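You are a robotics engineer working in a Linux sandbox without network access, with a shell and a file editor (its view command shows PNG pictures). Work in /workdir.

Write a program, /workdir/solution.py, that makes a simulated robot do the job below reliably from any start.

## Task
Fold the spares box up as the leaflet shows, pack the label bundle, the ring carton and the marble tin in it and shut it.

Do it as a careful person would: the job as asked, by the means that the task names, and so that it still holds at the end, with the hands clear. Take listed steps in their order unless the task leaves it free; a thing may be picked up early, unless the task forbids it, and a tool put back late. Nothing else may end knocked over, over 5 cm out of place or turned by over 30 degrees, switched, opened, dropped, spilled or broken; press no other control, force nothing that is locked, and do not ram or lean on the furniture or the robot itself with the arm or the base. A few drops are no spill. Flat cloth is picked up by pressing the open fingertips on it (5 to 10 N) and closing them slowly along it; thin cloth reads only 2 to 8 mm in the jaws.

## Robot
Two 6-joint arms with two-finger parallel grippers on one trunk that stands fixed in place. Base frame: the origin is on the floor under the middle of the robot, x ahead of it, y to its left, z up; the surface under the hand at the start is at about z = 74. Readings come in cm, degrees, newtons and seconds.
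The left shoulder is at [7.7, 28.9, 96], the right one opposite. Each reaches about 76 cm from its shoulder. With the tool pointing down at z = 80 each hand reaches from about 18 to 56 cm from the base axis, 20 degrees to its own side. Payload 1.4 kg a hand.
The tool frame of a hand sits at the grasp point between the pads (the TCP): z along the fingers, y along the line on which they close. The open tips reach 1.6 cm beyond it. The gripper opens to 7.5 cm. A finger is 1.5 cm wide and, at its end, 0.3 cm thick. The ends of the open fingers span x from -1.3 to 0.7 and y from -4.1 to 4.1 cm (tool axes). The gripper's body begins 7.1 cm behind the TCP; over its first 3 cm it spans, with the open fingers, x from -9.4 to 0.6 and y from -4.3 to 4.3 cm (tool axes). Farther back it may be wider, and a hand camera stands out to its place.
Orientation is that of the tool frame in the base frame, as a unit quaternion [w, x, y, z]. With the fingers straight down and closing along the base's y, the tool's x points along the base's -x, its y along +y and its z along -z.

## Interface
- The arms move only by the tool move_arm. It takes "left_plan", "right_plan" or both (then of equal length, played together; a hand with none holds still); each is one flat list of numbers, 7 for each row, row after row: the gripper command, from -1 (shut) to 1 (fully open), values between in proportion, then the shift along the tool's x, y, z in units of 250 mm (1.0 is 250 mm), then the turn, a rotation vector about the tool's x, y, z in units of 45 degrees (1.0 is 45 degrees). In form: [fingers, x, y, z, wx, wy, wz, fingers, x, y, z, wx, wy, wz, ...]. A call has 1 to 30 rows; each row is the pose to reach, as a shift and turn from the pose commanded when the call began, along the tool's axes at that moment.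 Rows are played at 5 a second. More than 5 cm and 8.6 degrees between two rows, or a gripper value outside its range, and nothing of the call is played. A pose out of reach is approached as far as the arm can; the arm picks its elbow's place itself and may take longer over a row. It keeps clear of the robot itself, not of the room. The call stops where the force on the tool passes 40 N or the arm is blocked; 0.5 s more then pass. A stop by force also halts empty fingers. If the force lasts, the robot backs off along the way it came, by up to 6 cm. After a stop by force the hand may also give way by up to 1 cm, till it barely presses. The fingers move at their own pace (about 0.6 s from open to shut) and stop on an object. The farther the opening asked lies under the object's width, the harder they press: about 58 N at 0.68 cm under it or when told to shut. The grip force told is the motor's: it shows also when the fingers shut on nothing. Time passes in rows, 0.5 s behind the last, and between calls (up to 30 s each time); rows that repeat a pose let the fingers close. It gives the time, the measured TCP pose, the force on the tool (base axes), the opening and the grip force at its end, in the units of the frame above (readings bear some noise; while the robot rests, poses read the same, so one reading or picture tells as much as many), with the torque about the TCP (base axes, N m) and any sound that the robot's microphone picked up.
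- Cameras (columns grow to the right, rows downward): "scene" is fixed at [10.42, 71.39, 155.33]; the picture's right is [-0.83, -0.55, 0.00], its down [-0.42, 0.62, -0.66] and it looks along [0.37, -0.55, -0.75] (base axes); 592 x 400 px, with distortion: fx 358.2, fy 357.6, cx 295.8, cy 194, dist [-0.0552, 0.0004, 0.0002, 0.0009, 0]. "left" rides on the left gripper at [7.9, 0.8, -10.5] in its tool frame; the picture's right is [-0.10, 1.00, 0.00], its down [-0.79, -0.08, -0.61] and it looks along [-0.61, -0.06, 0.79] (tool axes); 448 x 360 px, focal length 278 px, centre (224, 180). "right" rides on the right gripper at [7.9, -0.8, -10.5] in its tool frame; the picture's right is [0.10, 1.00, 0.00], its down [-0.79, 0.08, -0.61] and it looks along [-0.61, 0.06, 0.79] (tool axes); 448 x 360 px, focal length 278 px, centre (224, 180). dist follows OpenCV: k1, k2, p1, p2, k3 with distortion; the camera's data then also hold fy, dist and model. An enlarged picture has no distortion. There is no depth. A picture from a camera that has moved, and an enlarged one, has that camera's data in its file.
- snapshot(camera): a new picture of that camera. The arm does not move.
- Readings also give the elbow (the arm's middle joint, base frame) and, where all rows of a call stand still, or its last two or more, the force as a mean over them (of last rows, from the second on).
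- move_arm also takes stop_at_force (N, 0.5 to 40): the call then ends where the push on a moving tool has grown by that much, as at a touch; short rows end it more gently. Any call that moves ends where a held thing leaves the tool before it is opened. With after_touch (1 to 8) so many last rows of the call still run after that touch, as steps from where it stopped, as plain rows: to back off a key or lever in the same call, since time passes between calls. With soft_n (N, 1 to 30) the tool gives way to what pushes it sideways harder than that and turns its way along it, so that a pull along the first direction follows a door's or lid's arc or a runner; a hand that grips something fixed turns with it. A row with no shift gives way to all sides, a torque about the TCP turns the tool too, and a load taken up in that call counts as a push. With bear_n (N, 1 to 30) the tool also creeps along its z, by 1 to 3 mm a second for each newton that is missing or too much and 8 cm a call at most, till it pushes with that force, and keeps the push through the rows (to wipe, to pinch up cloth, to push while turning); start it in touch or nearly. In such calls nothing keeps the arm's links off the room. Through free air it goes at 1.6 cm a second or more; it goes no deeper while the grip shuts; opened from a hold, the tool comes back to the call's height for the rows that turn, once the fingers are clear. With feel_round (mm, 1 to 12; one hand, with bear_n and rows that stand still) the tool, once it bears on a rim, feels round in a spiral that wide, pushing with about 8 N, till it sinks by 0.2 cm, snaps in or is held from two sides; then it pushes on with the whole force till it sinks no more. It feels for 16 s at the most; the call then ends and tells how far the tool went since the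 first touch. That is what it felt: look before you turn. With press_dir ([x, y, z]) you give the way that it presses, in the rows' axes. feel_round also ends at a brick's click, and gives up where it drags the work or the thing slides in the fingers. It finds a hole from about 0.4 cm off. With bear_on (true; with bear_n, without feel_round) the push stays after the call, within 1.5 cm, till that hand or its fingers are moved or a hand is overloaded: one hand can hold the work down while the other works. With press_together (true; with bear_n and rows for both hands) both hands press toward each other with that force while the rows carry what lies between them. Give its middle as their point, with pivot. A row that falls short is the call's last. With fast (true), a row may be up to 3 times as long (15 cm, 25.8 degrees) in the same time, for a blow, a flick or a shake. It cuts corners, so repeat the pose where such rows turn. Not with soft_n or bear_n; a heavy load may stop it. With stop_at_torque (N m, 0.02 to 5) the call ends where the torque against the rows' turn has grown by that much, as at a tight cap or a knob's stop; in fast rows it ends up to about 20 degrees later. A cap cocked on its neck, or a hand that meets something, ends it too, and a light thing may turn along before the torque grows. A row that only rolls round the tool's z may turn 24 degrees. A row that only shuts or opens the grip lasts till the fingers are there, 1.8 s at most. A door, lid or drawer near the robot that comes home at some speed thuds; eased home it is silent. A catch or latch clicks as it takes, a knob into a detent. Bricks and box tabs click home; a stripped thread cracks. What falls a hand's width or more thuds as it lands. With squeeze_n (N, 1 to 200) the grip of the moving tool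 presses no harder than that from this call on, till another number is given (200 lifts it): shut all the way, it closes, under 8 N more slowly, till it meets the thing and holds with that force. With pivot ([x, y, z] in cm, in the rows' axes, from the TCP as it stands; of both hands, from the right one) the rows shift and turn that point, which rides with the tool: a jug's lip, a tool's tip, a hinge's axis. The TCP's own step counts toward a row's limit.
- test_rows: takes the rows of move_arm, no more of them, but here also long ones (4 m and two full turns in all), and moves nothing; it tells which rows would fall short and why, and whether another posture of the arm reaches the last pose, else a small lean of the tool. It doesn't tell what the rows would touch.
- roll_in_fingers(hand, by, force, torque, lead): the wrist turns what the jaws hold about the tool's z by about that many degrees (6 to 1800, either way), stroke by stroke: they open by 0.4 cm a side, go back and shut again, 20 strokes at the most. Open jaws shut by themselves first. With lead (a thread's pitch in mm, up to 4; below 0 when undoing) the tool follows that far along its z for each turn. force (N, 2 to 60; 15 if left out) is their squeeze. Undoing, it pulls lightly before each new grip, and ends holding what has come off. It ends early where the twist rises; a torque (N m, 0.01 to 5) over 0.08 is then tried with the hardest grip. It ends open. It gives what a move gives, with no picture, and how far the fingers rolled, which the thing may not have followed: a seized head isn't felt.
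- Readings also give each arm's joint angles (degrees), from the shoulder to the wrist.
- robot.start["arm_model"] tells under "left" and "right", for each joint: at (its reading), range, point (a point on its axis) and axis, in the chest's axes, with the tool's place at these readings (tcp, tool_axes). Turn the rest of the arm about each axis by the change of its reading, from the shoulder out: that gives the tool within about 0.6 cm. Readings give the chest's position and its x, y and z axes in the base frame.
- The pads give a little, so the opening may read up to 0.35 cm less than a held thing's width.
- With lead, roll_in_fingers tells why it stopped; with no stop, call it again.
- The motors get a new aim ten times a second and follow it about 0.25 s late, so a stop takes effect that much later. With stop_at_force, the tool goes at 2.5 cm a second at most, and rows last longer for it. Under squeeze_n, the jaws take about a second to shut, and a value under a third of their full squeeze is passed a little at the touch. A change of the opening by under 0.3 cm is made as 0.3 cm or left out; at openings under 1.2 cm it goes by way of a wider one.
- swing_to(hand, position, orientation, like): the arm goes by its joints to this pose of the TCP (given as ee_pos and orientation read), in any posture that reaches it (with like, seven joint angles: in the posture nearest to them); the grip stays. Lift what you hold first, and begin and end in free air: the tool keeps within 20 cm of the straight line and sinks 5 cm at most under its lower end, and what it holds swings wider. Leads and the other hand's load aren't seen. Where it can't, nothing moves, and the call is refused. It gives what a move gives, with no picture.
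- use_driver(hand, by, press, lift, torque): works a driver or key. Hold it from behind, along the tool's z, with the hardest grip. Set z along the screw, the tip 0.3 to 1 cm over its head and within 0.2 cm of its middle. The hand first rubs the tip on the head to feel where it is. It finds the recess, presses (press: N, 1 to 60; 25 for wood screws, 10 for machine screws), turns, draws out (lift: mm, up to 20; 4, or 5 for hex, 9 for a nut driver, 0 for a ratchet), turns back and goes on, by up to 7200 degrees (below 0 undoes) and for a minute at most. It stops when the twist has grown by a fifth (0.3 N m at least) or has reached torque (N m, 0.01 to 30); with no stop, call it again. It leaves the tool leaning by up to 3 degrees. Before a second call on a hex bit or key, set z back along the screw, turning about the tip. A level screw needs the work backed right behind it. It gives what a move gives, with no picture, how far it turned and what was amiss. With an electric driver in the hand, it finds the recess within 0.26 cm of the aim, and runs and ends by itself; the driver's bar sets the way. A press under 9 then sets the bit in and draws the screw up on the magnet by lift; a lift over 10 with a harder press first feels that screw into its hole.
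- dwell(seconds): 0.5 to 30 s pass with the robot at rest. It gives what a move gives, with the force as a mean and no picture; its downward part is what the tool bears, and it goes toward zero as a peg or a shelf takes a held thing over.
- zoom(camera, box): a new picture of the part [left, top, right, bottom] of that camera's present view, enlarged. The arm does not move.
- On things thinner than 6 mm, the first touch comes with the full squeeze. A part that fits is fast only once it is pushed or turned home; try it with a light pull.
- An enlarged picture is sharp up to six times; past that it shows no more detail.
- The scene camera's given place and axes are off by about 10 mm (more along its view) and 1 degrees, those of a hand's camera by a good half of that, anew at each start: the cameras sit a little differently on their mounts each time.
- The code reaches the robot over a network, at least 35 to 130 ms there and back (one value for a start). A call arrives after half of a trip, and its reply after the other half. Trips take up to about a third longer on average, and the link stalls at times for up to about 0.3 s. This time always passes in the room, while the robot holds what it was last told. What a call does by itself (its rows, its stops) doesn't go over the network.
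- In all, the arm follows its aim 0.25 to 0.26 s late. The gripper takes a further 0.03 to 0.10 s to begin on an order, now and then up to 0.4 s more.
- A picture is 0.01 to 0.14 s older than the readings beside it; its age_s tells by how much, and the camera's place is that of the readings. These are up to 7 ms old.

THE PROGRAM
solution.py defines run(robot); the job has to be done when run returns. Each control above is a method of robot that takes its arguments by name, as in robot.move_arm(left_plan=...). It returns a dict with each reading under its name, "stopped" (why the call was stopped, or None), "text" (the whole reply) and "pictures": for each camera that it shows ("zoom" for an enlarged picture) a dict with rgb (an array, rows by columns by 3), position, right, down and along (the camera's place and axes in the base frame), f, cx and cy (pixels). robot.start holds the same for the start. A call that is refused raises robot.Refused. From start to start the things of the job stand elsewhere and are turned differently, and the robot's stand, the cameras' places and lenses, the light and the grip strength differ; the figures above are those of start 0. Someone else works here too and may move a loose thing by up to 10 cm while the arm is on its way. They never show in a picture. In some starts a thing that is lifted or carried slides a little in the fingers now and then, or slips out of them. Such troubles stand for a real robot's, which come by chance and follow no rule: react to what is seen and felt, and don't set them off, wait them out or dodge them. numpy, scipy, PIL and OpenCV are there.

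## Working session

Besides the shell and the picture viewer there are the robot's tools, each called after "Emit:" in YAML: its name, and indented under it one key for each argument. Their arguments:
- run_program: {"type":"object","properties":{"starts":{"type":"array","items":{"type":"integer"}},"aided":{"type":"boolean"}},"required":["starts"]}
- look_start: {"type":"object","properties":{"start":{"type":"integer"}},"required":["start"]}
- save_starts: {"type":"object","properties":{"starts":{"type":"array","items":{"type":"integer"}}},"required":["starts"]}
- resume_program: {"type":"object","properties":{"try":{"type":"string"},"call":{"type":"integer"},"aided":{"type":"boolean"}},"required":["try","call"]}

Start 0 reads:
t: 0.0
left_ee_pos: [31.42, 10.59, 97.72]
left_orientation: [-0.001, 0.007, 1.0, -0.004]
left_force: [0.6, 0.2, -0.6]
left_moment: [-0.01, 0.03, 0.03]
left_gripper_width: 7.5
left_grasp_force: 0.1
left_joint angles: [32.9, 18.4, 0.0, 83.8, 77.6, 89.5, 32.1]
left_elbow: [14.7, 24.39, 121.03]
right_ee_pos: [31.89, -23.17, 94.96]
right_orientation: [0.0, -0.003, 1.0, 0.004]
right_force: [-0.4, -0.2, 0.1]
right_moment: [-0.01, -0.01, -0.04]
right_gripper_width: 7.5
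right_grasp_force: 0.1
right_joint angles: [12.5, 8.7, 0.0, 102.2, 69.1, 89.5, 12.2]
right_elbow: [11.79, -28.7, 122.12]
chest position: [-0.0, 0.02, 96.0]
chest axes: [[1.0, 0.0, 0.0], [0.0, 1.0, 0.0], [0.0, 0.0, 1.0]]
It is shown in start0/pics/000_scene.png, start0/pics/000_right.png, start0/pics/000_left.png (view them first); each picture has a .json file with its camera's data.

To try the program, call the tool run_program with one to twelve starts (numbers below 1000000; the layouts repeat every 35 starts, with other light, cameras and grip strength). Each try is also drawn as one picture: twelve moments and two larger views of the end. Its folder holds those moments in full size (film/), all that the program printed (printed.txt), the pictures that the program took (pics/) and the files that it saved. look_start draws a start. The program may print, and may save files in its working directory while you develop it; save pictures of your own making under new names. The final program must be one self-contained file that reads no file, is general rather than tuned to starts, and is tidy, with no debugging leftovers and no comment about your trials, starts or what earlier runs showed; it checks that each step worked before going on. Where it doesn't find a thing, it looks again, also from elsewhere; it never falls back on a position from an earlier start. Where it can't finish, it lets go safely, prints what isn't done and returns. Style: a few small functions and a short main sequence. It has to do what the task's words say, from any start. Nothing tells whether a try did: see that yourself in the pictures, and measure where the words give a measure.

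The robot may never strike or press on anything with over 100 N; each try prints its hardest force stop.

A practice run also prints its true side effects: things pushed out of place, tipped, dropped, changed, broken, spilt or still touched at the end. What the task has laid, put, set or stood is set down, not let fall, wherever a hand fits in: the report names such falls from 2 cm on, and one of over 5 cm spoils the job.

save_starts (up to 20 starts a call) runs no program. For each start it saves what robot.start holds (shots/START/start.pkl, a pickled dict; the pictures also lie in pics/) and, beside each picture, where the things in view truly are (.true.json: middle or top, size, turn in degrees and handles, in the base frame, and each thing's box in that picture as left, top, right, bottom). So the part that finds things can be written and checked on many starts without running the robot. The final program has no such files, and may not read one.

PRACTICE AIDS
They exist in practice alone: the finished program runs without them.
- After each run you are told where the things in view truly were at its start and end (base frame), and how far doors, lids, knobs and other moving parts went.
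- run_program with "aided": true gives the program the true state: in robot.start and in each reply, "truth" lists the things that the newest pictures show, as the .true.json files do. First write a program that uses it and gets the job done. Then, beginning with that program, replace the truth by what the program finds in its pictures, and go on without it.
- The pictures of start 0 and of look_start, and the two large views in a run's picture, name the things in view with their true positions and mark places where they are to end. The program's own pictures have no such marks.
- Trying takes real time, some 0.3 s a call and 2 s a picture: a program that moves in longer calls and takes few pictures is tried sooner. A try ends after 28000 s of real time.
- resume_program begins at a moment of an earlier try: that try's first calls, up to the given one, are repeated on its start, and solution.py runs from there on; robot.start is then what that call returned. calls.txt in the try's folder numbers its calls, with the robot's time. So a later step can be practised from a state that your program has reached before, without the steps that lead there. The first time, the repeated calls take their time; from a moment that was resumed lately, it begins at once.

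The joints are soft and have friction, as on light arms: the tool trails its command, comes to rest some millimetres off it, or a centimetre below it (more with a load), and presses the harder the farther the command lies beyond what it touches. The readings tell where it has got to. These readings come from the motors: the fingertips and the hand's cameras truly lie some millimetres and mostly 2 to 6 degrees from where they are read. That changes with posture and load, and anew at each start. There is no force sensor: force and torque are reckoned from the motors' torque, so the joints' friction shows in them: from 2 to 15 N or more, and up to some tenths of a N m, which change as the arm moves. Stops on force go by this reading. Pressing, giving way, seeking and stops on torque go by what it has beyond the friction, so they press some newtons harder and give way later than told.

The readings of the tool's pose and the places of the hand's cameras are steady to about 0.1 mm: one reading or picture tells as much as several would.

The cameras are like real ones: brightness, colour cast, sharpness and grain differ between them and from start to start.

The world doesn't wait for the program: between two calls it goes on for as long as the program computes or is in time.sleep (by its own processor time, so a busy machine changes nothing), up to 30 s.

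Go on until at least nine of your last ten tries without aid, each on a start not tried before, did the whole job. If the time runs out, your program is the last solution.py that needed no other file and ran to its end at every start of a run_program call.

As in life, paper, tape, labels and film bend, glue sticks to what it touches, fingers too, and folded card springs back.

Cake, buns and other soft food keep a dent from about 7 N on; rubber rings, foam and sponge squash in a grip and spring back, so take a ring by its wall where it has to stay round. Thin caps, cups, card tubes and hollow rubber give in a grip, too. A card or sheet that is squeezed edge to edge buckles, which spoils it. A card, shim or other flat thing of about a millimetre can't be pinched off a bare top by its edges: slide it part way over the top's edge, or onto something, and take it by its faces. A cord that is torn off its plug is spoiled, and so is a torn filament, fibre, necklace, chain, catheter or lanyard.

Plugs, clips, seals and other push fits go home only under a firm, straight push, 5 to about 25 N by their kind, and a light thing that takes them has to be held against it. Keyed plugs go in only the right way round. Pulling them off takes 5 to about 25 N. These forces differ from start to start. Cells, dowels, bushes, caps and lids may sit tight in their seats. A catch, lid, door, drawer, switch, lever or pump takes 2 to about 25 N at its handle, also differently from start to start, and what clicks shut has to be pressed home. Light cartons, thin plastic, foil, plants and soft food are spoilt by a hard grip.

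```bash
cd /workdir; ls -laR . | head -50; cat start0/pics/*.json; nproc; free -g; python3 -c "import cv2, scipy, numpy; print(cv2.__version__, scipy.__version__, numpy.__version__)"; pip list 2>/dev/null
```

```text
.:
total 16
drwxr-xr-x  4 agent agent 4096 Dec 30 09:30 .
drwxr-xr-x 22 root  root  4096 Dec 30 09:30 ..
drwxr-xr-x  2 agent agent 4096 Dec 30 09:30 pics
drwxr-xr-x  3 agent agent 4096 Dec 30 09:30 start0

./pics:
total 8
drwxr-xr-x 2 agent agent 4096 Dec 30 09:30 .
drwxr-xr-x 4 agent agent 4096 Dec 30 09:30 ..

./start0:
total 12
drwxr-xr-x 3 agent agent 4096 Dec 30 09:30 .
drwxr-xr-x 4 agent agent 4096 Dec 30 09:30 ..
drwxr-xr-x 2 agent agent 4096 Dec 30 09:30 pics

./start0/pics:
total 892
drwxr-xr-x 2 agent agent   4096 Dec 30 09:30 .
drwxr-xr-x 3 agent agent   4096 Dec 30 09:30 ..
-rw-r--r-- 1 agent agent    195 Jan  1  1970 000_left.json
-rw-r--r-- 1 agent agent 254801 Jan  1  1970 000_left.png
-rw-r--r-- 1 agent agent    196 Jan  1  1970 000_right.json
-rw-r--r-- 1 agent agent 262430 Jan  1  1970 000_right.png
-rw-r--r-- 1 agent agent    274 Jan  1  1970 000_scene.json
-rw-r--r-- 1 agent agent 367011 Jan  1  1970 000_scene.png
{"position": [23.55, 11.61, 108.23], "right": [0.109, 0.994, -0.0101], "down": [0.788, -0.0802, 0.6106], "along": [0.6061, -0.0746, -0.7919], "f": 278.4, "cx": 224.0, "cy": 180.0, "age_s": 0.096}{"position": [23.95, -24.05, 105.41], "right": [-0.1034, 0.9947, 0.0083], "down": [0.7871, 0.0766, 0.6119], "along": [0.608, 0.0698, -0.7909], "f": 278.4, "cx": 224.0, "cy": 180.0, "age_s": 0.092}{"position": [10.42, 71.39, 155.33], "right": [-0.832, -0.5548, 0.0], "down": [-0.4152, 0.6228, -0.6631], "along": [0.3679, -0.5517, -0.7485], "f": 358.2, "cx": 295.8, "cy": 194.0, "fy": 357.6, "dist": [-0.0552, 0.0004, 0.0002, 0.0009, 0], "model":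 "radial", "age_s": 0.089}2
               total        used        free      shared  buff/cache   available
Mem:               3           0           3           0           0           3
Swap:              0           0           0
4.12.0 1.16.1 2.3.5
```

View /workdir/start0/pics/000_scene.png

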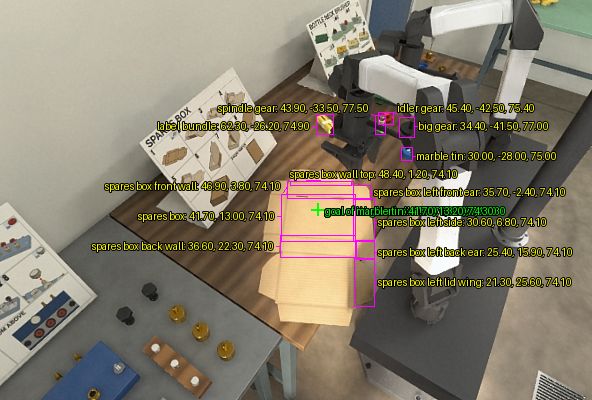

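View /workdir/start0/pics/000_left.png

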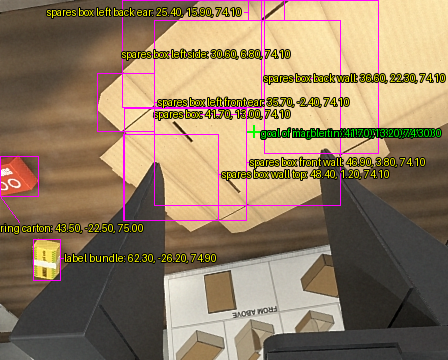

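View /workdir/start0/pics/000_right.png

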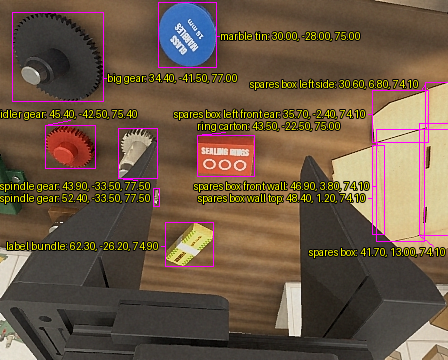

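Emit:
save_starts:
  starts: [0,1,2,3,4,5,6,7,8,9,10,11,12,13,14,15,16,17,18,19]

```text
shots/0: start.pkl, pics/000_scene.true.json, pics/000_right.true.json, pics/000_left.true.json
shots/1: start.pkl, pics/000_scene.true.json, pics/000_right.true.json, pics/000_left.true.json
shots/2: start.pkl, pics/000_scene.true.json, pics/000_right.true.json, pics/000_left.true.json
shots/3: start.pkl, pics/000_scene.true.json, pics/000_right.true.json, pics/000_left.true.json
shots/4: start.pkl, pics/000_scene.true.json, pics/000_right.true.json, pics/000_left.true.json
shots/5: start.pkl, pics/000_scene.true.json, pics/000_right.true.json, pics/000_left.true.json
shots/6: start.pkl, pics/000_scene.true.json, pics/000_right.true.json, pics/000_left.true.json
shots/7: start.pkl, pics/000_scene.true.json, pics/000_right.true.json, pics/000_left.true.json
shots/8: start.pkl, pics/000_scene.true.json, pics/000_right.true.json, pics/000_left.true.json
shots/9: start.pkl, pics/000_scene.true.json, pics/000_right.true.json, pics/000_left.true.json
shots/10: start.pkl, pics/000_scene.true.json, pics/000_right.true.json, pics/000_left.true.json
shots/11: start.pkl, pics/000_scene.true.json, pics/000_right.true.json, pics/000_left.true.json
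shots/12: start.pkl, pics/000_scene.true.json, pics/000_right.true.json, pics/000_left.true.json
shots/13: start.pkl, pics/000_scene.true.json, pics/000_right.true.json, pics/000_left.true.json
shots/14: start.pkl, pics/000_scene.true.json, pics/000_right.true.json, pics/000_left.true.json
shots/15: start.pkl, pics/000_scene.true.json, pics/000_right.true.json, pics/000_left.true.json
shots/16: start.pkl, pics/000_scene.true.json, pics/000_right.true.json, pics/000_left.true.json
shots/17: start.pkl, pics/000_scene.true.json, pics/000_right.true.json, pics/000_left.true.json
shots/18: start.pkl, pics/000_scene.true.json, pics/000_right.true.json, pics/000_left.true.json
shots/19: start.pkl, pics/000_scene.true.json, pics/000_right.true.json, pics/000_left.true.json
```

```bash
cd /workdir; cat > solution.py <<'E'
import numpy as np
def run(robot):
    print({k:v for k,v in robot.start.items() if k!='pictures'})
    r=robot.zoom(camera='scene',box=[135,60,295,235])
    print(r['text'])
    r=robot.zoom(camera='scene',box=[135,100,225,190])
    r=robot.zoom(camera='scene',box=[185,60,285,160])
    r=robot.zoom(camera='scene',box=[185,130,285,230])
    r=robot.zoom(camera='scene',box=[240,165,400,335])
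    print(dir(robot))
E
```

```text
(no output)
```

Emit:
run_program:
  starts: [0]
  aided: true

```text
start 0: the program ran to its end; ended at 0 s after 5 calls; force stops 0; side effects: none; picture: runs/002_start0/film.png
truly, at the start (base frame, cm): spares box middle [41.7, 13.0, 74.1], turned 29.0 degrees; label bundle middle [62.3, -26.2, 74.9], turned 152.0 degrees; spares box inside top [41.7, 13.2, 74.3], turned 29.0 degrees; ring carton middle [43.5, -22.5, 75.0], turned 95.0 degrees; marble tin middle [30.0, -28.0, 75.0], turned -134.0 degrees; spares box left side middle [30.6, 6.8, 74.1], turned to 0.0 degrees (shut 90.0, open 0.0); spindle gear middle [43.9, -33.5, 77.5], turned -90.0 degrees; spares box left back ear middle [25.4, 15.9, 74.1], turned to 0.0 degrees (shut 90.0, open 0.0); spares box back wall middle [36.6, 22.3, 74.1], turned to -0.0 degrees (shut 90.0, open 0.0); big gear middle [34.4, -41.5, 77.0], turned -90.0 degrees; spares box left front ear middle [35.7, -2.4, 74.1], turned to -0.0 degrees (shut 90.0, open 0.0); spares box front wall middle [46.9, 3.8, 74.1], turned to -0.0 degrees (shut 90.0, open 0.0); spindle gear middle [52.4, -33.5, 77.5], turned -90.0 degrees; spares box left lid wing middle [21.3, 25.6, 74.1], turned to 0.0 degrees (shut 90.0, open 0.0); spares box wall top middle [48.4, 1.2, 74.1], turned to -0.0 degrees (shut 90.0, open 0.0); idler gear middle [45.4, -42.5, 75.4], turned -90.0 degrees
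truly, at the end (base frame, cm): spares box middle [41.7, 13.0, 74.1], turned 29.0 degrees; label bundle middle [62.3, -26.2, 74.9], turned 152.0 degrees; spares box inside top [41.7, 13.2, 74.3], turned 29.0 degrees; ring carton middle [43.5, -22.5, 75.0], turned 95.0 degrees; marble tin middle [30.0, -28.0, 75.0], turned -134.0 degrees; spares box left side middle [30.6, 6.8, 74.1], turned to 0.0 degrees (shut 90.0, open 0.0); spindle gear middle [43.9, -33.5, 77.5], turned -90.0 degrees; spares box left back ear middle [25.4, 15.9, 74.1], turned to 0.0 degrees (shut 90.0, open 0.0); spares box back wall middle [36.6, 22.3, 74.1], turned to -0.0 degrees (shut 90.0, open 0.0); big gear middle [34.4, -41.5, 77.0], turned -90.0 degrees; spares box left front ear middle [35.7, -2.4, 74.1], turned to -0.0 degrees (shut 90.0, open 0.0); spares box front wall middle [46.9, 3.8, 74.1], turned to -0.0 degrees (shut 90.0, open 0.0); spindle gear middle [52.4, -33.5, 77.5], turned -90.0 degrees; spares box left lid wing middle [21.3, 25.6, 74.1], turned to 0.0 degrees (shut 90.0, open 0.0); spares box wall top middle [48.4, 1.2, 74.1], turned to -0.0 degrees (shut 90.0, open 0.0); idler gear middle [45.4, -42.5, 75.4], turned -90.0 degrees
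truly, parts that move: spares box left side turns from 90 (shut) to 0 (open) degrees: 0 at the start, 0 to 0 on the way, 0 at the end; spares box left back ear turns from 90 (shut) to 0 (open) degrees: 0 at the start, 0 to 0 on the way, 0 at the end; spares box back wall turns from 90 (shut) to 0 (open) degrees: -0 at the start, -0 to -0 on the way, -0 at the end; spares box left front ear turns from 90 (shut) to 0 (open) degrees: -0 at the start, -0 to -0 on the way, -0 at the end; spares box front wall turns from 90 (shut) to 0 (open) degrees: -0 at the start, -0 to -0 on the way, -0 at the end; spares box left lid wing turns from 90 (shut) to 0 (open) degrees: 0 at the start, 0 to 0 on the way, 0 at the end; spares box wall top turns from 90 (shut) to 0 (open) degrees: -0 at the start, -0 to -0 on the way, -0 at the end
1, 4.1, 7.1], 'yaw': -90.0, 'tilt': 0, 'foot_top_z': [74.0, 81.1]}, {'name': 'spares box left lid wing', 'centre': [21.3, 25.6, 74.1], 'handles': [[19.2, 25.9, 74.1]], 'moves': 'turns', 'axis': [-0.49, 0.87, 0.0], 'pivot': [23.2, 26.3, 74.1], 'now': 0.0, 'shut_open': [90.0, 0.0]}, {'name': 'spares box wall top', 'centre': [48.4, 1.2, 74.1], 'moves': 'turns', 'axis': [-0.87, -0.49, 0.0], 'pivot': [48.2, 1.5, 74.1], 'now': -0.0, 'shut_open': [90.0, 0.0]}, {'name': 'idler gear', 'centre': [45.4, -42.5, 75.4], 'size': [5.3, 5.3, 2.8], 'yaw': -90.0, 'tilt': 0, 'foot_top_z': [74.0, 76.8]}], 'arm_model': {'left': {'at': [32.91, 18.4, 0.0, 83.81, 77.63, 89.46, 32.13], 'range': [[-148.0, 173.0], [-88.0, 118.0], [0.0, 0.0], [2.0, 175.0], [-88.0, 88.0], [2.0, 178.0], [-118.0, 118.0]], 'point': [[6.0, 30.0, -4.09], [7.68, 28.91, 0.0], [7.68, 28.91, 0.0], [14.68, 24.38, 25.05], [35.84, 10.68, 25.73], [39.18, 8.53, 18.34], [35.85, 10.64, 14.8]], 'axis': [[0.0, 0.0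, -1.0], [0.5433, 0.8396, 0.0], [0.0, 0.0, 0.0], [0.5433, 0.8396, 0.0], [0.5433, 0.8396, 0.0], [0.8396, -0.5433, 0.0029], [0.0027, 0.0095, 1.0]], 'slides': [False, False, False, False, False, False, False], 'tcp': [31.42, 10.58, 1.71], 'tool_axes': [[-0.9999, 0.0135, 0.0026], [0.0135, 0.9999, -0.0095], [-0.0027, -0.0095, -1.0]]}, 'right': {'at': [12.47, 8.67, 0.0, 102.16, 69.08, 89.52, 12.21], 'range': [[-148.0, 173.0], [-88.0, 118.0], [0.0, 0.0], [2.0, 175.0], [-88.0, 88.0], [2.0, 178.0], [-118.0, 118.0]], 'point': [[6.0, -30.0, -4.09], [7.95, -29.57, 0.0], [7.95, -29.57, 0.0], [11.84, -28.71, 26.1], [36.28, -23.3, 22.99], [40.15, -22.45, 15.6], [36.29, -23.27, 12.06]], 'axis': [[0.0, 0.0, 1.0], [-0.2159, 0.9764, 0.0], [0.0, 0.0, 0.0], [-0.2159, 0.9764, 0.0], [-0.2159, 0.9764, 0.0], [-0.9764, -0.2159, -0.0014], [-0.0004, 0.0085, -1.0]], 'slides': [False, False, False, False, False, False, False], 'tcp': [31.88, -23.18, -1.04], 'tool_axes': [[-1.0, -0.0044, 0.0004], [-0.0044, 1.0, 0.0085], [-0.0004, 0.0085, -1.0]]}}}
2.23 times; it has an f, cx and cy of its own
['Refused', '__class__', '__delattr__', '__dict__', '__dir__', '__doc__', '__eq__', '__firstlineno__', '__format__', '__ge__', '__getattr__', '__getattribute__', '__getstate__', '__gt__', '__hash__', '__init__', '__init_subclass__', '__le__', '__lt__', '__module__', '__ne__', '__new__', '__reduce__', '__reduce_ex__', '__repr__', '__setattr__', '__sizeof__', '__static_attributes__', '__str__', '__subclasshook__', '__weakref__', '_answer', '_n', 'start']
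```

```bash
cd /workdir; ls -R runs/002_start0; cat runs/002_start0/calls.txt; python3 - <<'E'
import json
for c in ['scene','left','right']:
    d=json.load(open(f'shots/0/pics/000_{c}.true.json'))
    print(c, type(d))
    for x in (d if isinstance(d,list) else d.items()): print(x)
E
```

```text
runs/002_start0:
calls.txt
film
film.png
pics
printed.txt
solution.py

runs/002_start0/film:
00_0s.png
01_0s.png
02_0s.png
03_0s.png
04_0s.png
05_0s.png
06_0s.png
07_0s.png
08_0s.png
09_0s.png
10_0s.png
11_0s.png

runs/002_start0/pics:
000_left.json
000_left.png
000_right.json
000_right.png
000_scene.json
000_scene.png
001_zoom.json
001_zoom.png
002_zoom.json
002_zoom.png
003_zoom.json
003_zoom.png
004_zoom.json
004_zoom.png
005_zoom.json
005_zoom.png
1 0.1 s zoom
2 0.1 s zoom
3 0.1 s zoom
4 0.2 s zoom
5 0.2 s zoom
scene <class 'dict'>
('time_s', 0.0)
('things', [{'name': 'spares box', 'centre': [41.7, 13.0, 74.1], 'size': [20.3, 15.8, 0.3], 'yaw': 29.0, 'tilt': 0, 'foot_top_z': [74.0, 74.3], 'box': [281, 194, 355, 241]}, {'name': 'label bundle', 'centre': [62.3, -26.2, 74.9], 'size': [9.2, 3.7, 1.8], 'yaw': 152.0, 'tilt': 0, 'foot_top_z': [74.0, 75.8], 'box': [316, 114, 333, 134]}, {'name': 'spares box inside', 'top': [41.7, 13.2, 74.3], 'size': [17.6, 12.1], 'yaw': 29.0}, {'name': 'ring carton', 'centre': [43.5, -22.5, 75.0], 'size': [7.0, 4.6, 2.1], 'yaw': 95.0, 'tilt': 0, 'foot_top_z': [74.0, 76.1]}, {'name': 'marble tin', 'centre': [30.0, -28.0, 75.0], 'size': [5.5, 5.5, 2.1], 'yaw': -134.0, 'tilt': 0, 'foot_top_z': [74.0, 76.1], 'box': [401, 147, 412, 160]}, {'name': 'spares box left side', 'centre': [30.6, 6.8, 74.1], 'moves': 'turns', 'axis': [-0.49, 0.87, 0.0], 'pivot': [32.9, 8.1, 74.1], 'now': 0.0, 'shut_open': [90.0, 0.0], 'box': [353, 198, 374, 241]}, {'name': 'spindle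 gear', 'centre': [43.9, -33.5, 77.5], 'size': [4.1, 4.1, 7.1], 'yaw': -90.0, 'tilt': 0, 'foot_top_z': [74.0, 81.1], 'box': [375, 115, 385, 134]}, {'name': 'spares box left back ear', 'centre': [25.4, 15.9, 74.1], 'handles': [[25.2, 18.4, 74.1]], 'moves': 'turns', 'axis': [0.87, 0.49, 0.0], 'pivot': [26.8, 13.3, 74.1], 'now': 0.0, 'shut_open': [90.0, 0.0], 'box': [356, 240, 374, 259]}, {'name': 'spares box back wall', 'centre': [36.6, 22.3, 74.1], 'moves': 'turns', 'axis': [0.87, 0.49, 0.0], 'pivot': [37.9, 19.9, 74.1], 'now': -0.0, 'shut_open': [90.0, 0.0], 'box': [280, 235, 355, 257]}, {'name': 'big gear', 'centre': [34.4, -41.5, 77.0], 'size': [8.3, 8.3, 6.1], 'yaw': -90.0, 'tilt': 0, 'foot_top_z': [74.0, 80.1], 'box': [399, 117, 414, 137]}, {'name': 'spares box left front ear', 'centre': [35.7, -2.4, 74.1], 'handles': [[37.7, -3.9, 74.1]], 'moves': 'turns', 'axis': [-0.87, -0.49, 0.0], 'pivot': [34.2, 0.1, 74.1], 'now': -0.0, 'shut_open': [90.0, 0.0], 'box': [353, 185, 370, 199]}, {'name': 'spares box front wall', 'centre': [46.9, 3.8, 74.1], 'moves': 'turns', 'axis': [-0.87, -0.49, 0.0], 'pivot': [45.6, 6.1, 74.1], 'now': -0.0, 'shut_open': [90.0, 0.0], 'box': [287, 181, 353, 198]}, {'name': 'spindle gear', 'centre': [52.4, -33.5, 77.5], 'size': [4.1, 4.1, 7.1], 'yaw': -90.0, 'tilt': 0, 'foot_top_z': [74.0, 81.1]}, {'name': 'spares box left lid wing', 'centre': [21.3, 25.6, 74.1], 'handles': [[19.2, 25.9, 74.1]], 'moves': 'turns', 'axis': [-0.49, 0.87, 0.0], 'pivot': [23.2, 26.3, 74.1], 'now': 0.0, 'shut_open': [90.0, 0.0], 'box': [354, 258, 374, 306]}, {'name': 'spares box wall top', 'centre': [48.4, 1.2, 74.1], 'moves': 'turns', 'axis': [-0.87, -0.49, 0.0], 'pivot': [48.2, 1.5, 74.1], 'now': -0.0, 'shut_open': [90.0, 0.0], 'box': [290, 181, 351, 185]}, {'name': 'idler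 gear', 'centre': [45.4, -42.5, 75.4], 'size': [5.3, 5.3, 2.8], 'yaw': -90.0, 'tilt': 0, 'foot_top_z': [74.0, 76.8], 'box': [378, 112, 393, 124]}])
left <class 'dict'>
('time_s', 0.0)
('things', [{'name': 'spares box', 'centre': [41.7, 13.0, 74.1], 'size': [20.3, 15.8, 0.3], 'yaw': 29.0, 'tilt': 0, 'foot_top_z': [74.0, 74.3], 'box': [154, 20, 340, 205]}, {'name': 'label bundle', 'centre': [62.3, -26.2, 74.9], 'size': [9.2, 3.7, 1.8], 'yaw': 152.0, 'tilt': 0, 'foot_top_z': [74.0, 75.8], 'box': [33, 239, 60, 280]}, {'name': 'spares box inside', 'top': [41.7, 13.2, 74.3], 'size': [17.6, 12.1], 'yaw': 29.0}, {'name': 'ring carton', 'centre': [43.5, -22.5, 75.0], 'size': [7.0, 4.6, 2.1], 'yaw': 95.0, 'tilt': 0, 'foot_top_z': [74.0, 76.1], 'box': [0, 156, 38, 196]}, {'name': 'marble tin', 'centre': [30.0, -28.0, 75.0], 'size': [5.5, 5.5, 2.1], 'yaw': -134.0, 'tilt': 0, 'foot_top_z': [74.0, 76.1]}, {'name': 'spares box left side', 'centre': [30.6, 6.8, 74.1], 'moves': 'turns', 'axis': [-0.49, 0.87, 0.0], 'pivot': [32.9, 8.1, 74.1], 'now': 0.0, 'shut_open': [90.0, 0.0], 'box': [122, 0, 261, 107]}, {'name': 'spindle gear', 'centre': [43.9, -33.5, 77.5], 'size': [4.1, 4.1, 7.1], 'yaw': -90.0, 'tilt': 0, 'foot_top_z': [74.0, 81.1]}, {'name': 'spares box left back ear', 'centre': [25.4, 15.9, 74.1], 'handles': [[25.2, 18.4, 74.1]], 'moves': 'turns', 'axis': [0.87, 0.49, 0.0], 'pivot': [26.8, 13.3, 74.1], 'now': 0.0, 'shut_open': [90.0, 0.0], 'box': [248, 0, 284, 20]}, {'name': 'spares box back wall', 'centre': [36.6, 22.3, 74.1], 'moves': 'turns', 'axis': [0.87, 0.49, 0.0], 'pivot': [37.9, 19.9, 74.1], 'now': -0.0, 'shut_open': [90.0, 0.0], 'box': [264, 0, 378, 153]}, {'name': 'big gear', 'centre': [34.4, -41.5, 77.0], 'size': [8.3, 8.3, 6.1], 'yaw': -90.0, 'tilt': 0, 'foot_top_z':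 [74.0, 80.1]}, {'name': 'spares box left front ear', 'centre': [35.7, -2.4, 74.1], 'handles': [[37.7, -3.9, 74.1]], 'moves': 'turns', 'axis': [-0.87, -0.49, 0.0], 'pivot': [34.2, 0.1, 74.1], 'now': -0.0, 'shut_open': [90.0, 0.0], 'box': [97, 73, 154, 131]}, {'name': 'spares box front wall', 'centre': [46.9, 3.8, 74.1], 'moves': 'turns', 'axis': [-0.87, -0.49, 0.0], 'pivot': [45.6, 6.1, 74.1], 'now': -0.0, 'shut_open': [90.0, 0.0], 'box': [124, 108, 246, 220]}, {'name': 'spindle gear', 'centre': [52.4, -33.5, 77.5], 'size': [4.1, 4.1, 7.1], 'yaw': -90.0, 'tilt': 0, 'foot_top_z': [74.0, 81.1]}, {'name': 'spares box left lid wing', 'centre': [21.3, 25.6, 74.1], 'handles': [[19.2, 25.9, 74.1]], 'moves': 'turns', 'axis': [-0.49, 0.87, 0.0], 'pivot': [23.2, 26.3, 74.1], 'now': 0.0, 'shut_open': [90.0, 0.0]}, {'name': 'spares box wall top', 'centre': [48.4, 1.2, 74.1], 'moves': 'turns', 'axis': [-0.87, -0.49, 0.0], 'pivot': [48.2, 1.5, 74.1], 'now': -0.0, 'shut_open': [90.0, 0.0], 'box': [123, 134, 218, 220]}, {'name': 'idler gear', 'centre': [45.4, -42.5, 75.4], 'size': [5.3, 5.3, 2.8], 'yaw': -90.0, 'tilt': 0, 'foot_top_z': [74.0, 76.8]}])
right <class 'dict'>
('time_s', 0.0)
('things', [{'name': 'spares box', 'centre': [41.7, 13.0, 74.1], 'size': [20.3, 15.8, 0.3], 'yaw': 29.0, 'tilt': 0, 'foot_top_z': [74.0, 74.3], 'box': [419, 123, 448, 235]}, {'name': 'label bundle', 'centre': [62.3, -26.2, 74.9], 'size': [9.2, 3.7, 1.8], 'yaw': 152.0, 'tilt': 0, 'foot_top_z': [74.0, 75.8], 'box': [165, 222, 213, 266]}, {'name': 'spares box inside', 'top': [41.7, 13.2, 74.3], 'size': [17.6, 12.1], 'yaw': 29.0}, {'name': 'ring carton', 'centre': [43.5, -22.5, 75.0], 'size': [7.0, 4.6, 2.1], 'yaw': 95.0, 'tilt': 0, 'foot_top_z': [74.0, 76.1], 'box': [197, 135, 254, 176]}, {'name': 'marble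 tin', 'centre': [30.0, -28.0, 75.0], 'size': [5.5, 5.5, 2.1], 'yaw': -134.0, 'tilt': 0, 'foot_top_z': [74.0, 76.1], 'box': [158, 2, 216, 67]}, {'name': 'spares box left side', 'centre': [30.6, 6.8, 74.1], 'moves': 'turns', 'axis': [-0.49, 0.87, 0.0], 'pivot': [32.9, 8.1, 74.1], 'now': 0.0, 'shut_open': [90.0, 0.0], 'box': [425, 82, 448, 129]}, {'name': 'spindle gear', 'centre': [43.9, -33.5, 77.5], 'size': [4.1, 4.1, 7.1], 'yaw': -90.0, 'tilt': 0, 'foot_top_z': [74.0, 81.1], 'box': [118, 128, 157, 178]}, {'name': 'spares box left back ear', 'centre': [25.4, 15.9, 74.1], 'handles': [[25.2, 18.4, 74.1]], 'moves': 'turns', 'axis': [0.87, 0.49, 0.0], 'pivot': [26.8, 13.3, 74.1], 'now': 0.0, 'shut_open': [90.0, 0.0]}, {'name': 'spares box back wall', 'centre': [36.6, 22.3, 74.1], 'moves': 'turns', 'axis': [0.87, 0.49, 0.0], 'pivot': [37.9, 19.9, 74.1], 'now': -0.0, 'shut_open': [90.0, 0.0]}, {'name': 'big gear', 'centre': [34.4, -41.5, 77.0], 'size': [8.3, 8.3, 6.1], 'yaw': -90.0, 'tilt': 0, 'foot_top_z': [74.0, 80.1], 'box': [12, 12, 103, 101]}, {'name': 'spares box left front ear', 'centre': [35.7, -2.4, 74.1], 'handles': [[37.7, -3.9, 74.1]], 'moves': 'turns', 'axis': [-0.87, -0.49, 0.0], 'pivot': [34.2, 0.1, 74.1], 'now': -0.0, 'shut_open': [90.0, 0.0], 'box': [372, 90, 428, 142]}, {'name': 'spares box front wall', 'centre': [46.9, 3.8, 74.1], 'moves': 'turns', 'axis': [-0.87, -0.49, 0.0], 'pivot': [45.6, 6.1, 74.1], 'now': -0.0, 'shut_open': [90.0, 0.0], 'box': [376, 129, 424, 241]}, {'name': 'spindle gear', 'centre': [52.4, -33.5, 77.5], 'size': [4.1, 4.1, 7.1], 'yaw': -90.0, 'tilt': 0, 'foot_top_z': [74.0, 81.1], 'box': [153, 188, 159, 206]}, {'name': 'spares box left lid wing', 'centre': [21.3, 25.6, 74.1], 'handles': [[19.2, 25.9, 74.1]], 'moves': 'turns', 'axis': [-0.49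, 0.87, 0.0], 'pivot': [23.2, 26.3, 74.1], 'now': 0.0, 'shut_open': [90.0, 0.0]}, {'name': 'spares box wall top', 'centre': [48.4, 1.2, 74.1], 'moves': 'turns', 'axis': [-0.87, -0.49, 0.0], 'pivot': [48.2, 1.5, 74.1], 'now': -0.0, 'shut_open': [90.0, 0.0], 'box': [372, 145, 384, 234]}, {'name': 'idler gear', 'centre': [45.4, -42.5, 75.4], 'size': [5.3, 5.3, 2.8], 'yaw': -90.0, 'tilt': 0, 'foot_top_z': [74.0, 76.8], 'box': [45, 125, 95, 168]}])
```

View /workdir/runs/002_start0/film.png

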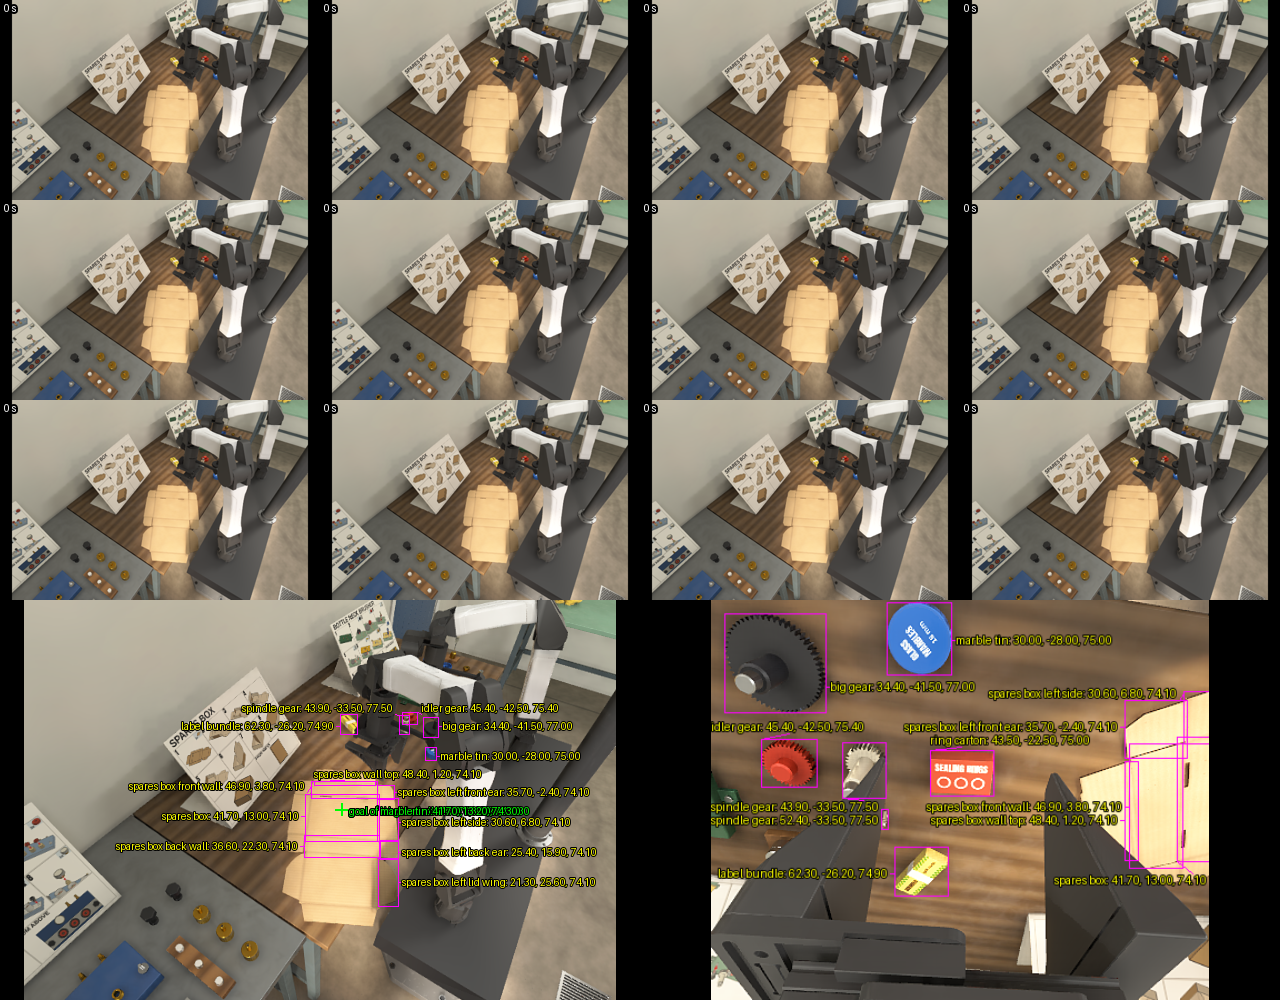

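View /workdir/runs/002_start0/pics/001_zoom.png

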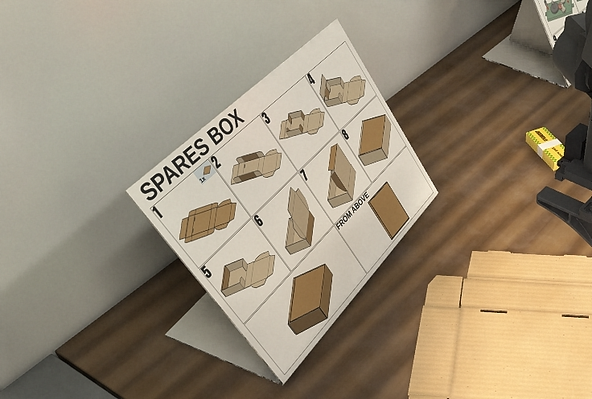

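View /workdir/runs/002_start0/pics/005_zoom.png

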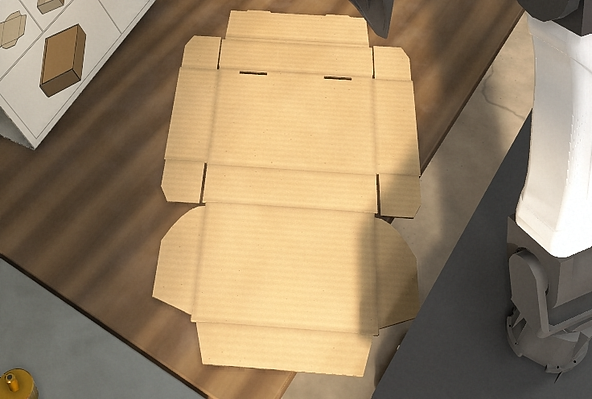

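```bash
cd /workdir; cat runs/002_start0/pics/001_zoom.json; python3 - <<'E'
import pickle
for s in range(20):
    d=pickle.load(open(f'shots/{s}/start.pkl','rb'))
    import json
    T={}
    for c in ['scene','left','right']:
        for t in json.load(open(f'shots/{s}/pics/000_{c}.true.json'))['things']:
            T[t['name']]=t
    print(s, d['left_ee_pos'], d['right_ee_pos'], d['chest position'])
    for n in T:
        t=T[n]
        if n.startswith('spares box ') and n!='spares box inside': continue
        print('    ',n,t.get('centre',t.get('top')),t.get('size'),t.get('yaw'))
E
```

```text
{"position": [10.42, 71.39, 155.33], "right": [-0.832, -0.5548, 0.0], "down": [-0.4152, 0.6228, -0.6631], "along": [0.3679, -0.5517, -0.7485], "f": 799.7, "cx": 480.3, "cy": 306.0, "age_s": 0.105}0 [31.42, 10.59, 97.72] [31.89, -23.17, 94.96] [-0.0, 0.02, 96.0]
     spares box [41.7, 13.0, 74.1] [20.3, 15.8, 0.3] 29.0
     label bundle [62.3, -26.2, 74.9] [9.2, 3.7, 1.8] 152.0
     spares box inside [41.7, 13.2, 74.3] [17.6, 12.1] 29.0
     ring carton [43.5, -22.5, 75.0] [7.0, 4.6, 2.1] 95.0
     marble tin [30.0, -28.0, 75.0] [5.5, 5.5, 2.1] -134.0
     spindle gear [52.4, -33.5, 77.5] [4.1, 4.1, 7.1] -90.0
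     big gear [34.4, -41.5, 77.0] [8.3, 8.3, 6.1] -90.0
     idler gear [45.4, -42.5, 75.4] [5.3, 5.3, 2.8] -90.0
1 [26.23, 6.87, 97.57] [34.59, -18.7, 95.02] [0.01, 0.01, 95.98]
     spares box [31.5, 5.2, 74.1] [20.3, 15.8, 0.3] 32.0
     label bundle [40.5, -20.3, 74.9] [9.2, 3.7, 1.8] 73.0
     spares box inside [31.4, 5.3, 74.3] [17.6, 12.1] 32.0
     ring carton [61.9, -9.5, 75.0] [7.0, 4.6, 2.1] 106.0
     marble tin [31.5, -22.4, 75.0] [5.5, 5.5, 2.1] 92.0
     spindle gear [42.4, -33.5, 77.5] [4.1, 4.1, 7.1] -90.0
2 [30.77, 13.09, 95.18] [28.65, -16.93, 99.0] [0.0, 0.01, 95.99]
     spares box [47.1, 8.2, 74.1] [20.3, 15.8, 0.3] 19.0
     label bundle [72.2, -13.6, 74.9] [9.2, 3.7, 1.8] -3.0
     spares box inside [47.0, 8.3, 74.3] [17.6, 12.1] 19.0
     ring carton [49.9, -20.5, 75.0] [7.0, 4.6, 2.1] 115.0
     marble tin [38.3, -17.4, 75.0] [5.5, 5.5, 2.1] -80.0
     spindle gear [48.9, -28.5, 77.5] [4.1, 4.1, 7.1] -90.0
     big gear [39.4, -36.5, 77.0] [8.3, 8.3, 6.1] -90.0
3 [31.17, 11.23, 95.07] [30.67, -12.72, 100.48] [0.01, 0.01, 95.98]
     spares box [29.1, 19.1, 74.1] [20.3, 15.8, 0.3] -3.0
     label bundle [48.8, -14.5, 74.9] [9.2, 3.7, 1.8] 178.0
     spares box inside [29.1, 19.2, 74.3] [17.6, 12.1] -3.0
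     ring carton [44.3, -6.4, 75.0] [7.0, 4.6, 2.1] -85.0
     marble tin [24.8, -12.3, 75.0] [5.5, 5.5, 2.1] -108.0
     spindle gear [42.4, -23.5, 77.5] [4.1, 4.1, 7.1] -90.0
4 [38.18, 20.08, 94.98] [26.32, -46.09, 100.05] [0.0, -0.0, 96.0]
     spares box [45.4, 15.8, 74.1] [20.3, 15.8, 0.3] 9.0
     label bundle [56.2, -7.8, 74.9] [9.2, 3.7, 1.8] -160.0
     spares box inside [45.3, 15.9, 74.3] [17.6, 12.1] 9.0
     ring carton [46.5, -17.4, 75.0] [7.0, 4.6, 2.1] -21.0
     marble tin [37.4, -20.9, 75.0] [5.5, 5.5, 2.1] -89.0
     big gear [39.4, -36.5, 77.0] [8.3, 8.3, 6.1] -90.0
5 [29.37, 15.8, 100.74] [25.58, -8.84, 101.05] [-0.0, 0.0, 95.99]
     spares box [41.3, 19.2, 74.1] [20.3, 15.8, 0.3] -17.0
     label bundle [54.2, -3.9, 74.9] [9.2, 3.7, 1.8] -26.0
     spares box inside [41.3, 19.3, 74.3] [17.6, 12.1] -17.0
     ring carton [48.9, -16.1, 75.0] [7.0, 4.6, 2.1] -152.0
     marble tin [36.2, -11.9, 75.0] [5.5, 5.5, 2.1] -176.0
     spindle gear [43.9, -23.5, 77.5] [4.1, 4.1, 7.1] -90.0
     big gear [34.4, -31.5, 77.0] [8.3, 8.3, 6.1] -90.0
6 [27.01, 4.04, 95.13] [33.97, -19.82, 95.01] [-0.0, 0.01, 95.99]
     spares box [40.2, 6.3, 74.1] [20.3, 15.8, 0.3] 14.0
     label bundle [55.2, -16.8, 74.9] [9.2, 3.7, 1.8] -139.0
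     spares box inside [40.2, 6.4, 74.3] [17.6, 12.1] 14.0
     ring carton [44.0, -24.4, 75.0] [7.0, 4.6, 2.1] -12.0
     marble tin [31.1, -27.8, 75.0] [5.5, 5.5, 2.1] -100.0
     spindle gear [52.4, -38.5, 77.5] [4.1, 4.1, 7.1] -90.0
7 [26.24, 7.78, 100.88] [36.84, -27.34, 95.12] [0.01, 0.0, 96.01]
     spares box [35.8, 14.3, 74.1] [20.3, 15.8, 0.3] -27.0
     label bundle [47.6, -20.7, 74.9] [9.2, 3.7, 1.8] 87.0
     spares box inside [35.9, 14.4, 74.3] [17.6, 12.1] -27.0
     ring carton [38.7, -21.0, 75.0] [7.0, 4.6, 2.1] 90.0
     marble tin [20.9, -23.7, 75.0] [5.5, 5.5, 2.1] -169.0
     spindle gear [42.4, -33.5, 77.5] [4.1, 4.1, 7.1] -90.0
     idler gear [35.4, -42.5, 75.4] [5.3, 5.3, 2.8] -90.0
     big gear [24.4, -41.5, 77.0] [8.3, 8.3, 6.1] -90.0
     crank [49.4, -43.4, 77.8] [7.4, 3.2, 5.2] -90.0
     crank rest [49.4, -43.5, 75.4] [9.0, 4.4, 2.8] -90.0
8 [37.65, 24.21, 94.93] [35.65, -47.61, 94.94] [0.01, -0.01, 96.0]
     spares box [39.5, 22.3, 74.1] [20.3, 15.8, 0.3] -17.0
     label bundle [49.3, -7.9, 74.9] [9.2, 3.7, 1.8] 107.0
     spares box inside [39.6, 22.5, 74.3] [17.6, 12.1] -17.0
     ring carton [60.0, -9.2, 75.0] [7.0, 4.6, 2.1] 91.0
     marble tin [32.8, -7.3, 75.0] [5.5, 5.5, 2.1] 46.0
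     gear guard [35.4, -56.0, 75.2] [25.6, 12.0, 2.5] -90.0
     big gear [34.4, -31.5, 77.0] [8.3, 8.3, 6.1] -90.0
     idler gear [45.4, -32.5, 75.4] [5.3, 5.3, 2.8] -90.0
9 [31.31, 11.07, 95.15] [29.23, -16.03, 100.63] [-0.01, 0.01, 96.0]
     spares box [46.8, 9.4, 74.1] [20.3, 15.8, 0.3] -41.0
     label bundle [61.3, -11.1, 74.9] [9.2, 3.7, 1.8] -100.0
     spares box inside [46.9, 9.5, 74.3] [17.6, 12.1] -41.0
     ring carton [41.5, -16.4, 75.0] [7.0, 4.6, 2.1] 142.0
     marble tin [53.2, -15.6, 75.0] [5.5, 5.5, 2.1] -2.0
     spindle gear [48.9, -28.5, 77.5] [4.1, 4.1, 7.1] -90.0
     big gear [39.4, -36.5, 77.0] [8.3, 8.3, 6.1] -90.0
10 [34.33, 19.23, 94.97] [26.55, -6.55, 99.54] [0.01, 0.0, 96.0]
     spares box [34.5, 15.0, 74.1] [20.3, 15.8, 0.3] -10.0
     label bundle [48.7, -7.5, 74.9] [9.2, 3.7, 1.8] 27.0
     spares box inside [34.5, 15.2, 74.3] [17.6, 12.1] -10.0
     ring carton [53.7, 4.1, 75.0] [7.0, 4.6, 2.1] -112.0
     marble tin [22.3, -12.8, 75.0] [5.5, 5.5, 2.1] 153.0
     spindle gear [33.9, -18.5, 77.5] [4.1, 4.1, 7.1] -90.0
11 [35.71, 24.82, 94.97] [27.96, -43.45, 97.5] [0.01, -0.0, 96.0]
     spares box [49.0, 22.1, 74.1] [20.3, 15.8, 0.3] -6.0
     label bundle [55.9, -14.9, 74.9] [9.2, 3.7, 1.8] 42.0
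     spares box inside [49.0, 22.2, 74.3] [17.6, 12.1] -6.0
     ring carton [33.6, -12.7, 75.0] [7.0, 4.6, 2.1] -9.0
     marble tin [46.1, -2.6, 75.0] [5.5, 5.5, 2.1] -171.0
     big gear [34.4, -31.5, 77.0] [8.3, 8.3, 6.1] -90.0
     gear guard [35.4, -56.0, 75.2] [25.6, 12.0, 2.5] -90.0
     idler gear [45.4, -32.5, 75.4] [5.3, 5.3, 2.8] -90.0
12 [26.41, 6.01, 98.53] [32.53, -22.18, 94.97] [-0.0, 0.0, 96.0]
     spares box [37.0, 8.7, 74.1] [20.3, 15.8, 0.3] -16.0
     label bundle [49.8, -15.4, 74.9] [9.2, 3.7, 1.8] -49.0
     spares box inside [37.1, 8.8, 74.3] [17.6, 12.1] -16.0
     ring carton [26.5, -29.8, 75.0] [7.0, 4.6, 2.1] 70.0
     marble tin [33.3, -19.5, 75.0] [5.5, 5.5, 2.1] 25.0
     spindle gear [47.4, -33.5, 77.5] [4.1, 4.1, 7.1] -90.0
     big gear [29.4, -41.5, 77.0] [8.3, 8.3, 6.1] -90.0
     idler gear [40.4, -42.5, 75.4] [5.3, 5.3, 2.8] -90.0
13 [26.83, 5.4, 95.06] [29.42, -26.28, 100.67] [0.01, 0.01, 96.0]
     spares box [38.7, 3.5, 74.1] [20.3, 15.8, 0.3] 2.0
     label bundle [53.8, -29.9, 74.9] [9.2, 3.7, 1.8] -55.0
     spares box inside [38.7, 3.7, 74.3] [17.6, 12.1] 2.0
     ring carton [40.6, -26.4, 75.0] [7.0, 4.6, 2.1] 0.0
     marble tin [29.0, -20.8, 75.0] [5.5, 5.5, 2.1] -78.0
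     spindle gear [38.9, -38.5, 77.5] [4.1, 4.1, 7.1] -90.0
     big gear [29.4, -46.5, 77.0] [8.3, 8.3, 6.1] -90.0
14 [30.24, 14.03, 100.73] [25.19, -47.24, 101.43] [-0.01, -0.01, 95.99]
     spares box [43.5, 12.6, 74.1] [20.3, 15.8, 0.3] -3.0
     label bundle [59.5, -14.6, 74.9] [9.2, 3.7, 1.8] 75.0
     spares box inside [43.5, 12.8, 74.3] [17.6, 12.1] -3.0
     ring carton [45.4, -14.7, 75.0] [7.0, 4.6, 2.1] 28.0
     marble tin [40.1, -25.0, 75.0] [5.5, 5.5, 2.1] -162.0
     big gear [39.4, -36.5, 77.0] [8.3, 8.3, 6.1] -90.0
     gear guard [40.4, -61.0, 75.2] [25.6, 12.0, 2.5] -90.0
15 [31.77, 9.49, 95.11] [29.16, -16.12, 97.27] [0.0, -0.01, 95.99]
     spares box [40.2, 4.7, 74.1] [20.3, 15.8, 0.3] 16.0
     label bundle [63.3, -19.5, 74.9] [9.2, 3.7, 1.8] -1.0
     spares box inside [40.2, 4.9, 74.3] [17.6, 12.1] 16.0
     ring carton [43.7, -21.8, 75.0] [7.0, 4.6, 2.1] 45.0
     marble tin [28.4, -21.4, 75.0] [5.5, 5.5, 2.1] -86.0
16 [29.98, 14.57, 99.33] [27.44, -44.54, 100.53] [0.0, 0.0, 96.0]
     spares box [43.2, 19.0, 74.1] [20.3, 15.8, 0.3] 27.0
     label bundle [63.6, -14.3, 74.9] [9.2, 3.7, 1.8] 160.0
     spares box inside [43.1, 19.2, 74.3] [17.6, 12.1] 27.0
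     ring carton [45.8, -8.6, 75.0] [7.0, 4.6, 2.1] 175.0
     marble tin [30.1, -13.1, 75.0] [5.5, 5.5, 2.1] -66.0
     big gear [34.4, -31.5, 77.0] [8.3, 8.3, 6.1] -90.0
     gear guard [35.4, -56.0, 75.2] [25.6, 12.0, 2.5] -90.0
     idler gear [45.4, -32.5, 75.4] [5.3, 5.3, 2.8] -90.0
17 [35.64, 16.72, 95.13] [30.95, -11.94, 97.82] [-0.01, 0.01, 96.0]
     spares box [37.7, 15.2, 74.1] [20.3, 15.8, 0.3] -9.0
     label bundle [38.2, -11.5, 74.9] [9.2, 3.7, 1.8] -142.0
     spares box inside [37.8, 15.3, 74.3] [17.6, 12.1] -9.0
     ring carton [27.7, -28.0, 75.0] [7.0, 4.6, 2.1] -120.0
     marble tin [27.5, -10.7, 75.0] [5.5, 5.5, 2.1] -42.0
18 [34.48, 18.94, 94.97] [32.09, -8.65, 94.99] [0.01, -0.01, 96.0]
     spares box [41.4, 16.7, 74.1] [20.3, 15.8, 0.3] -11.0
     label bundle [52.2, -9.1, 74.9] [9.2, 3.7, 1.8] 108.0
     spares box inside [41.4, 16.9, 74.3] [17.6, 12.1] -11.0
     ring carton [63.0, -6.3, 75.0] [7.0, 4.6, 2.1] -70.0
     marble tin [31.9, -15.0, 75.0] [5.5, 5.5, 2.1] -10.0
     spindle gear [43.9, -23.5, 77.5] [4.1, 4.1, 7.1] -90.0
19 [30.75, 12.18, 95.0] [34.65, -18.5, 94.97] [0.01, 0.0, 95.99]
     spares box [44.7, 16.2, 74.1] [20.3, 15.8, 0.3] -4.0
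     label bundle [55.2, -19.2, 74.9] [9.2, 3.7, 1.8] -164.0
     spares box inside [44.7, 16.3, 74.3] [17.6, 12.1] -4.0
     ring carton [63.3, -8.6, 75.0] [7.0, 4.6, 2.1] -128.0
     marble tin [43.2, -15.2, 75.0] [5.5, 5.5, 2.1] -51.0
     spindle gear [52.4, -28.5, 77.5] [4.1, 4.1, 7.1] -90.0
     big gear [34.4, -36.5, 77.0] [8.3, 8.3, 6.1] -90.0
     idler gear [45.4, -37.5, 75.4] [5.3, 5.3, 2.8] -90.0
```

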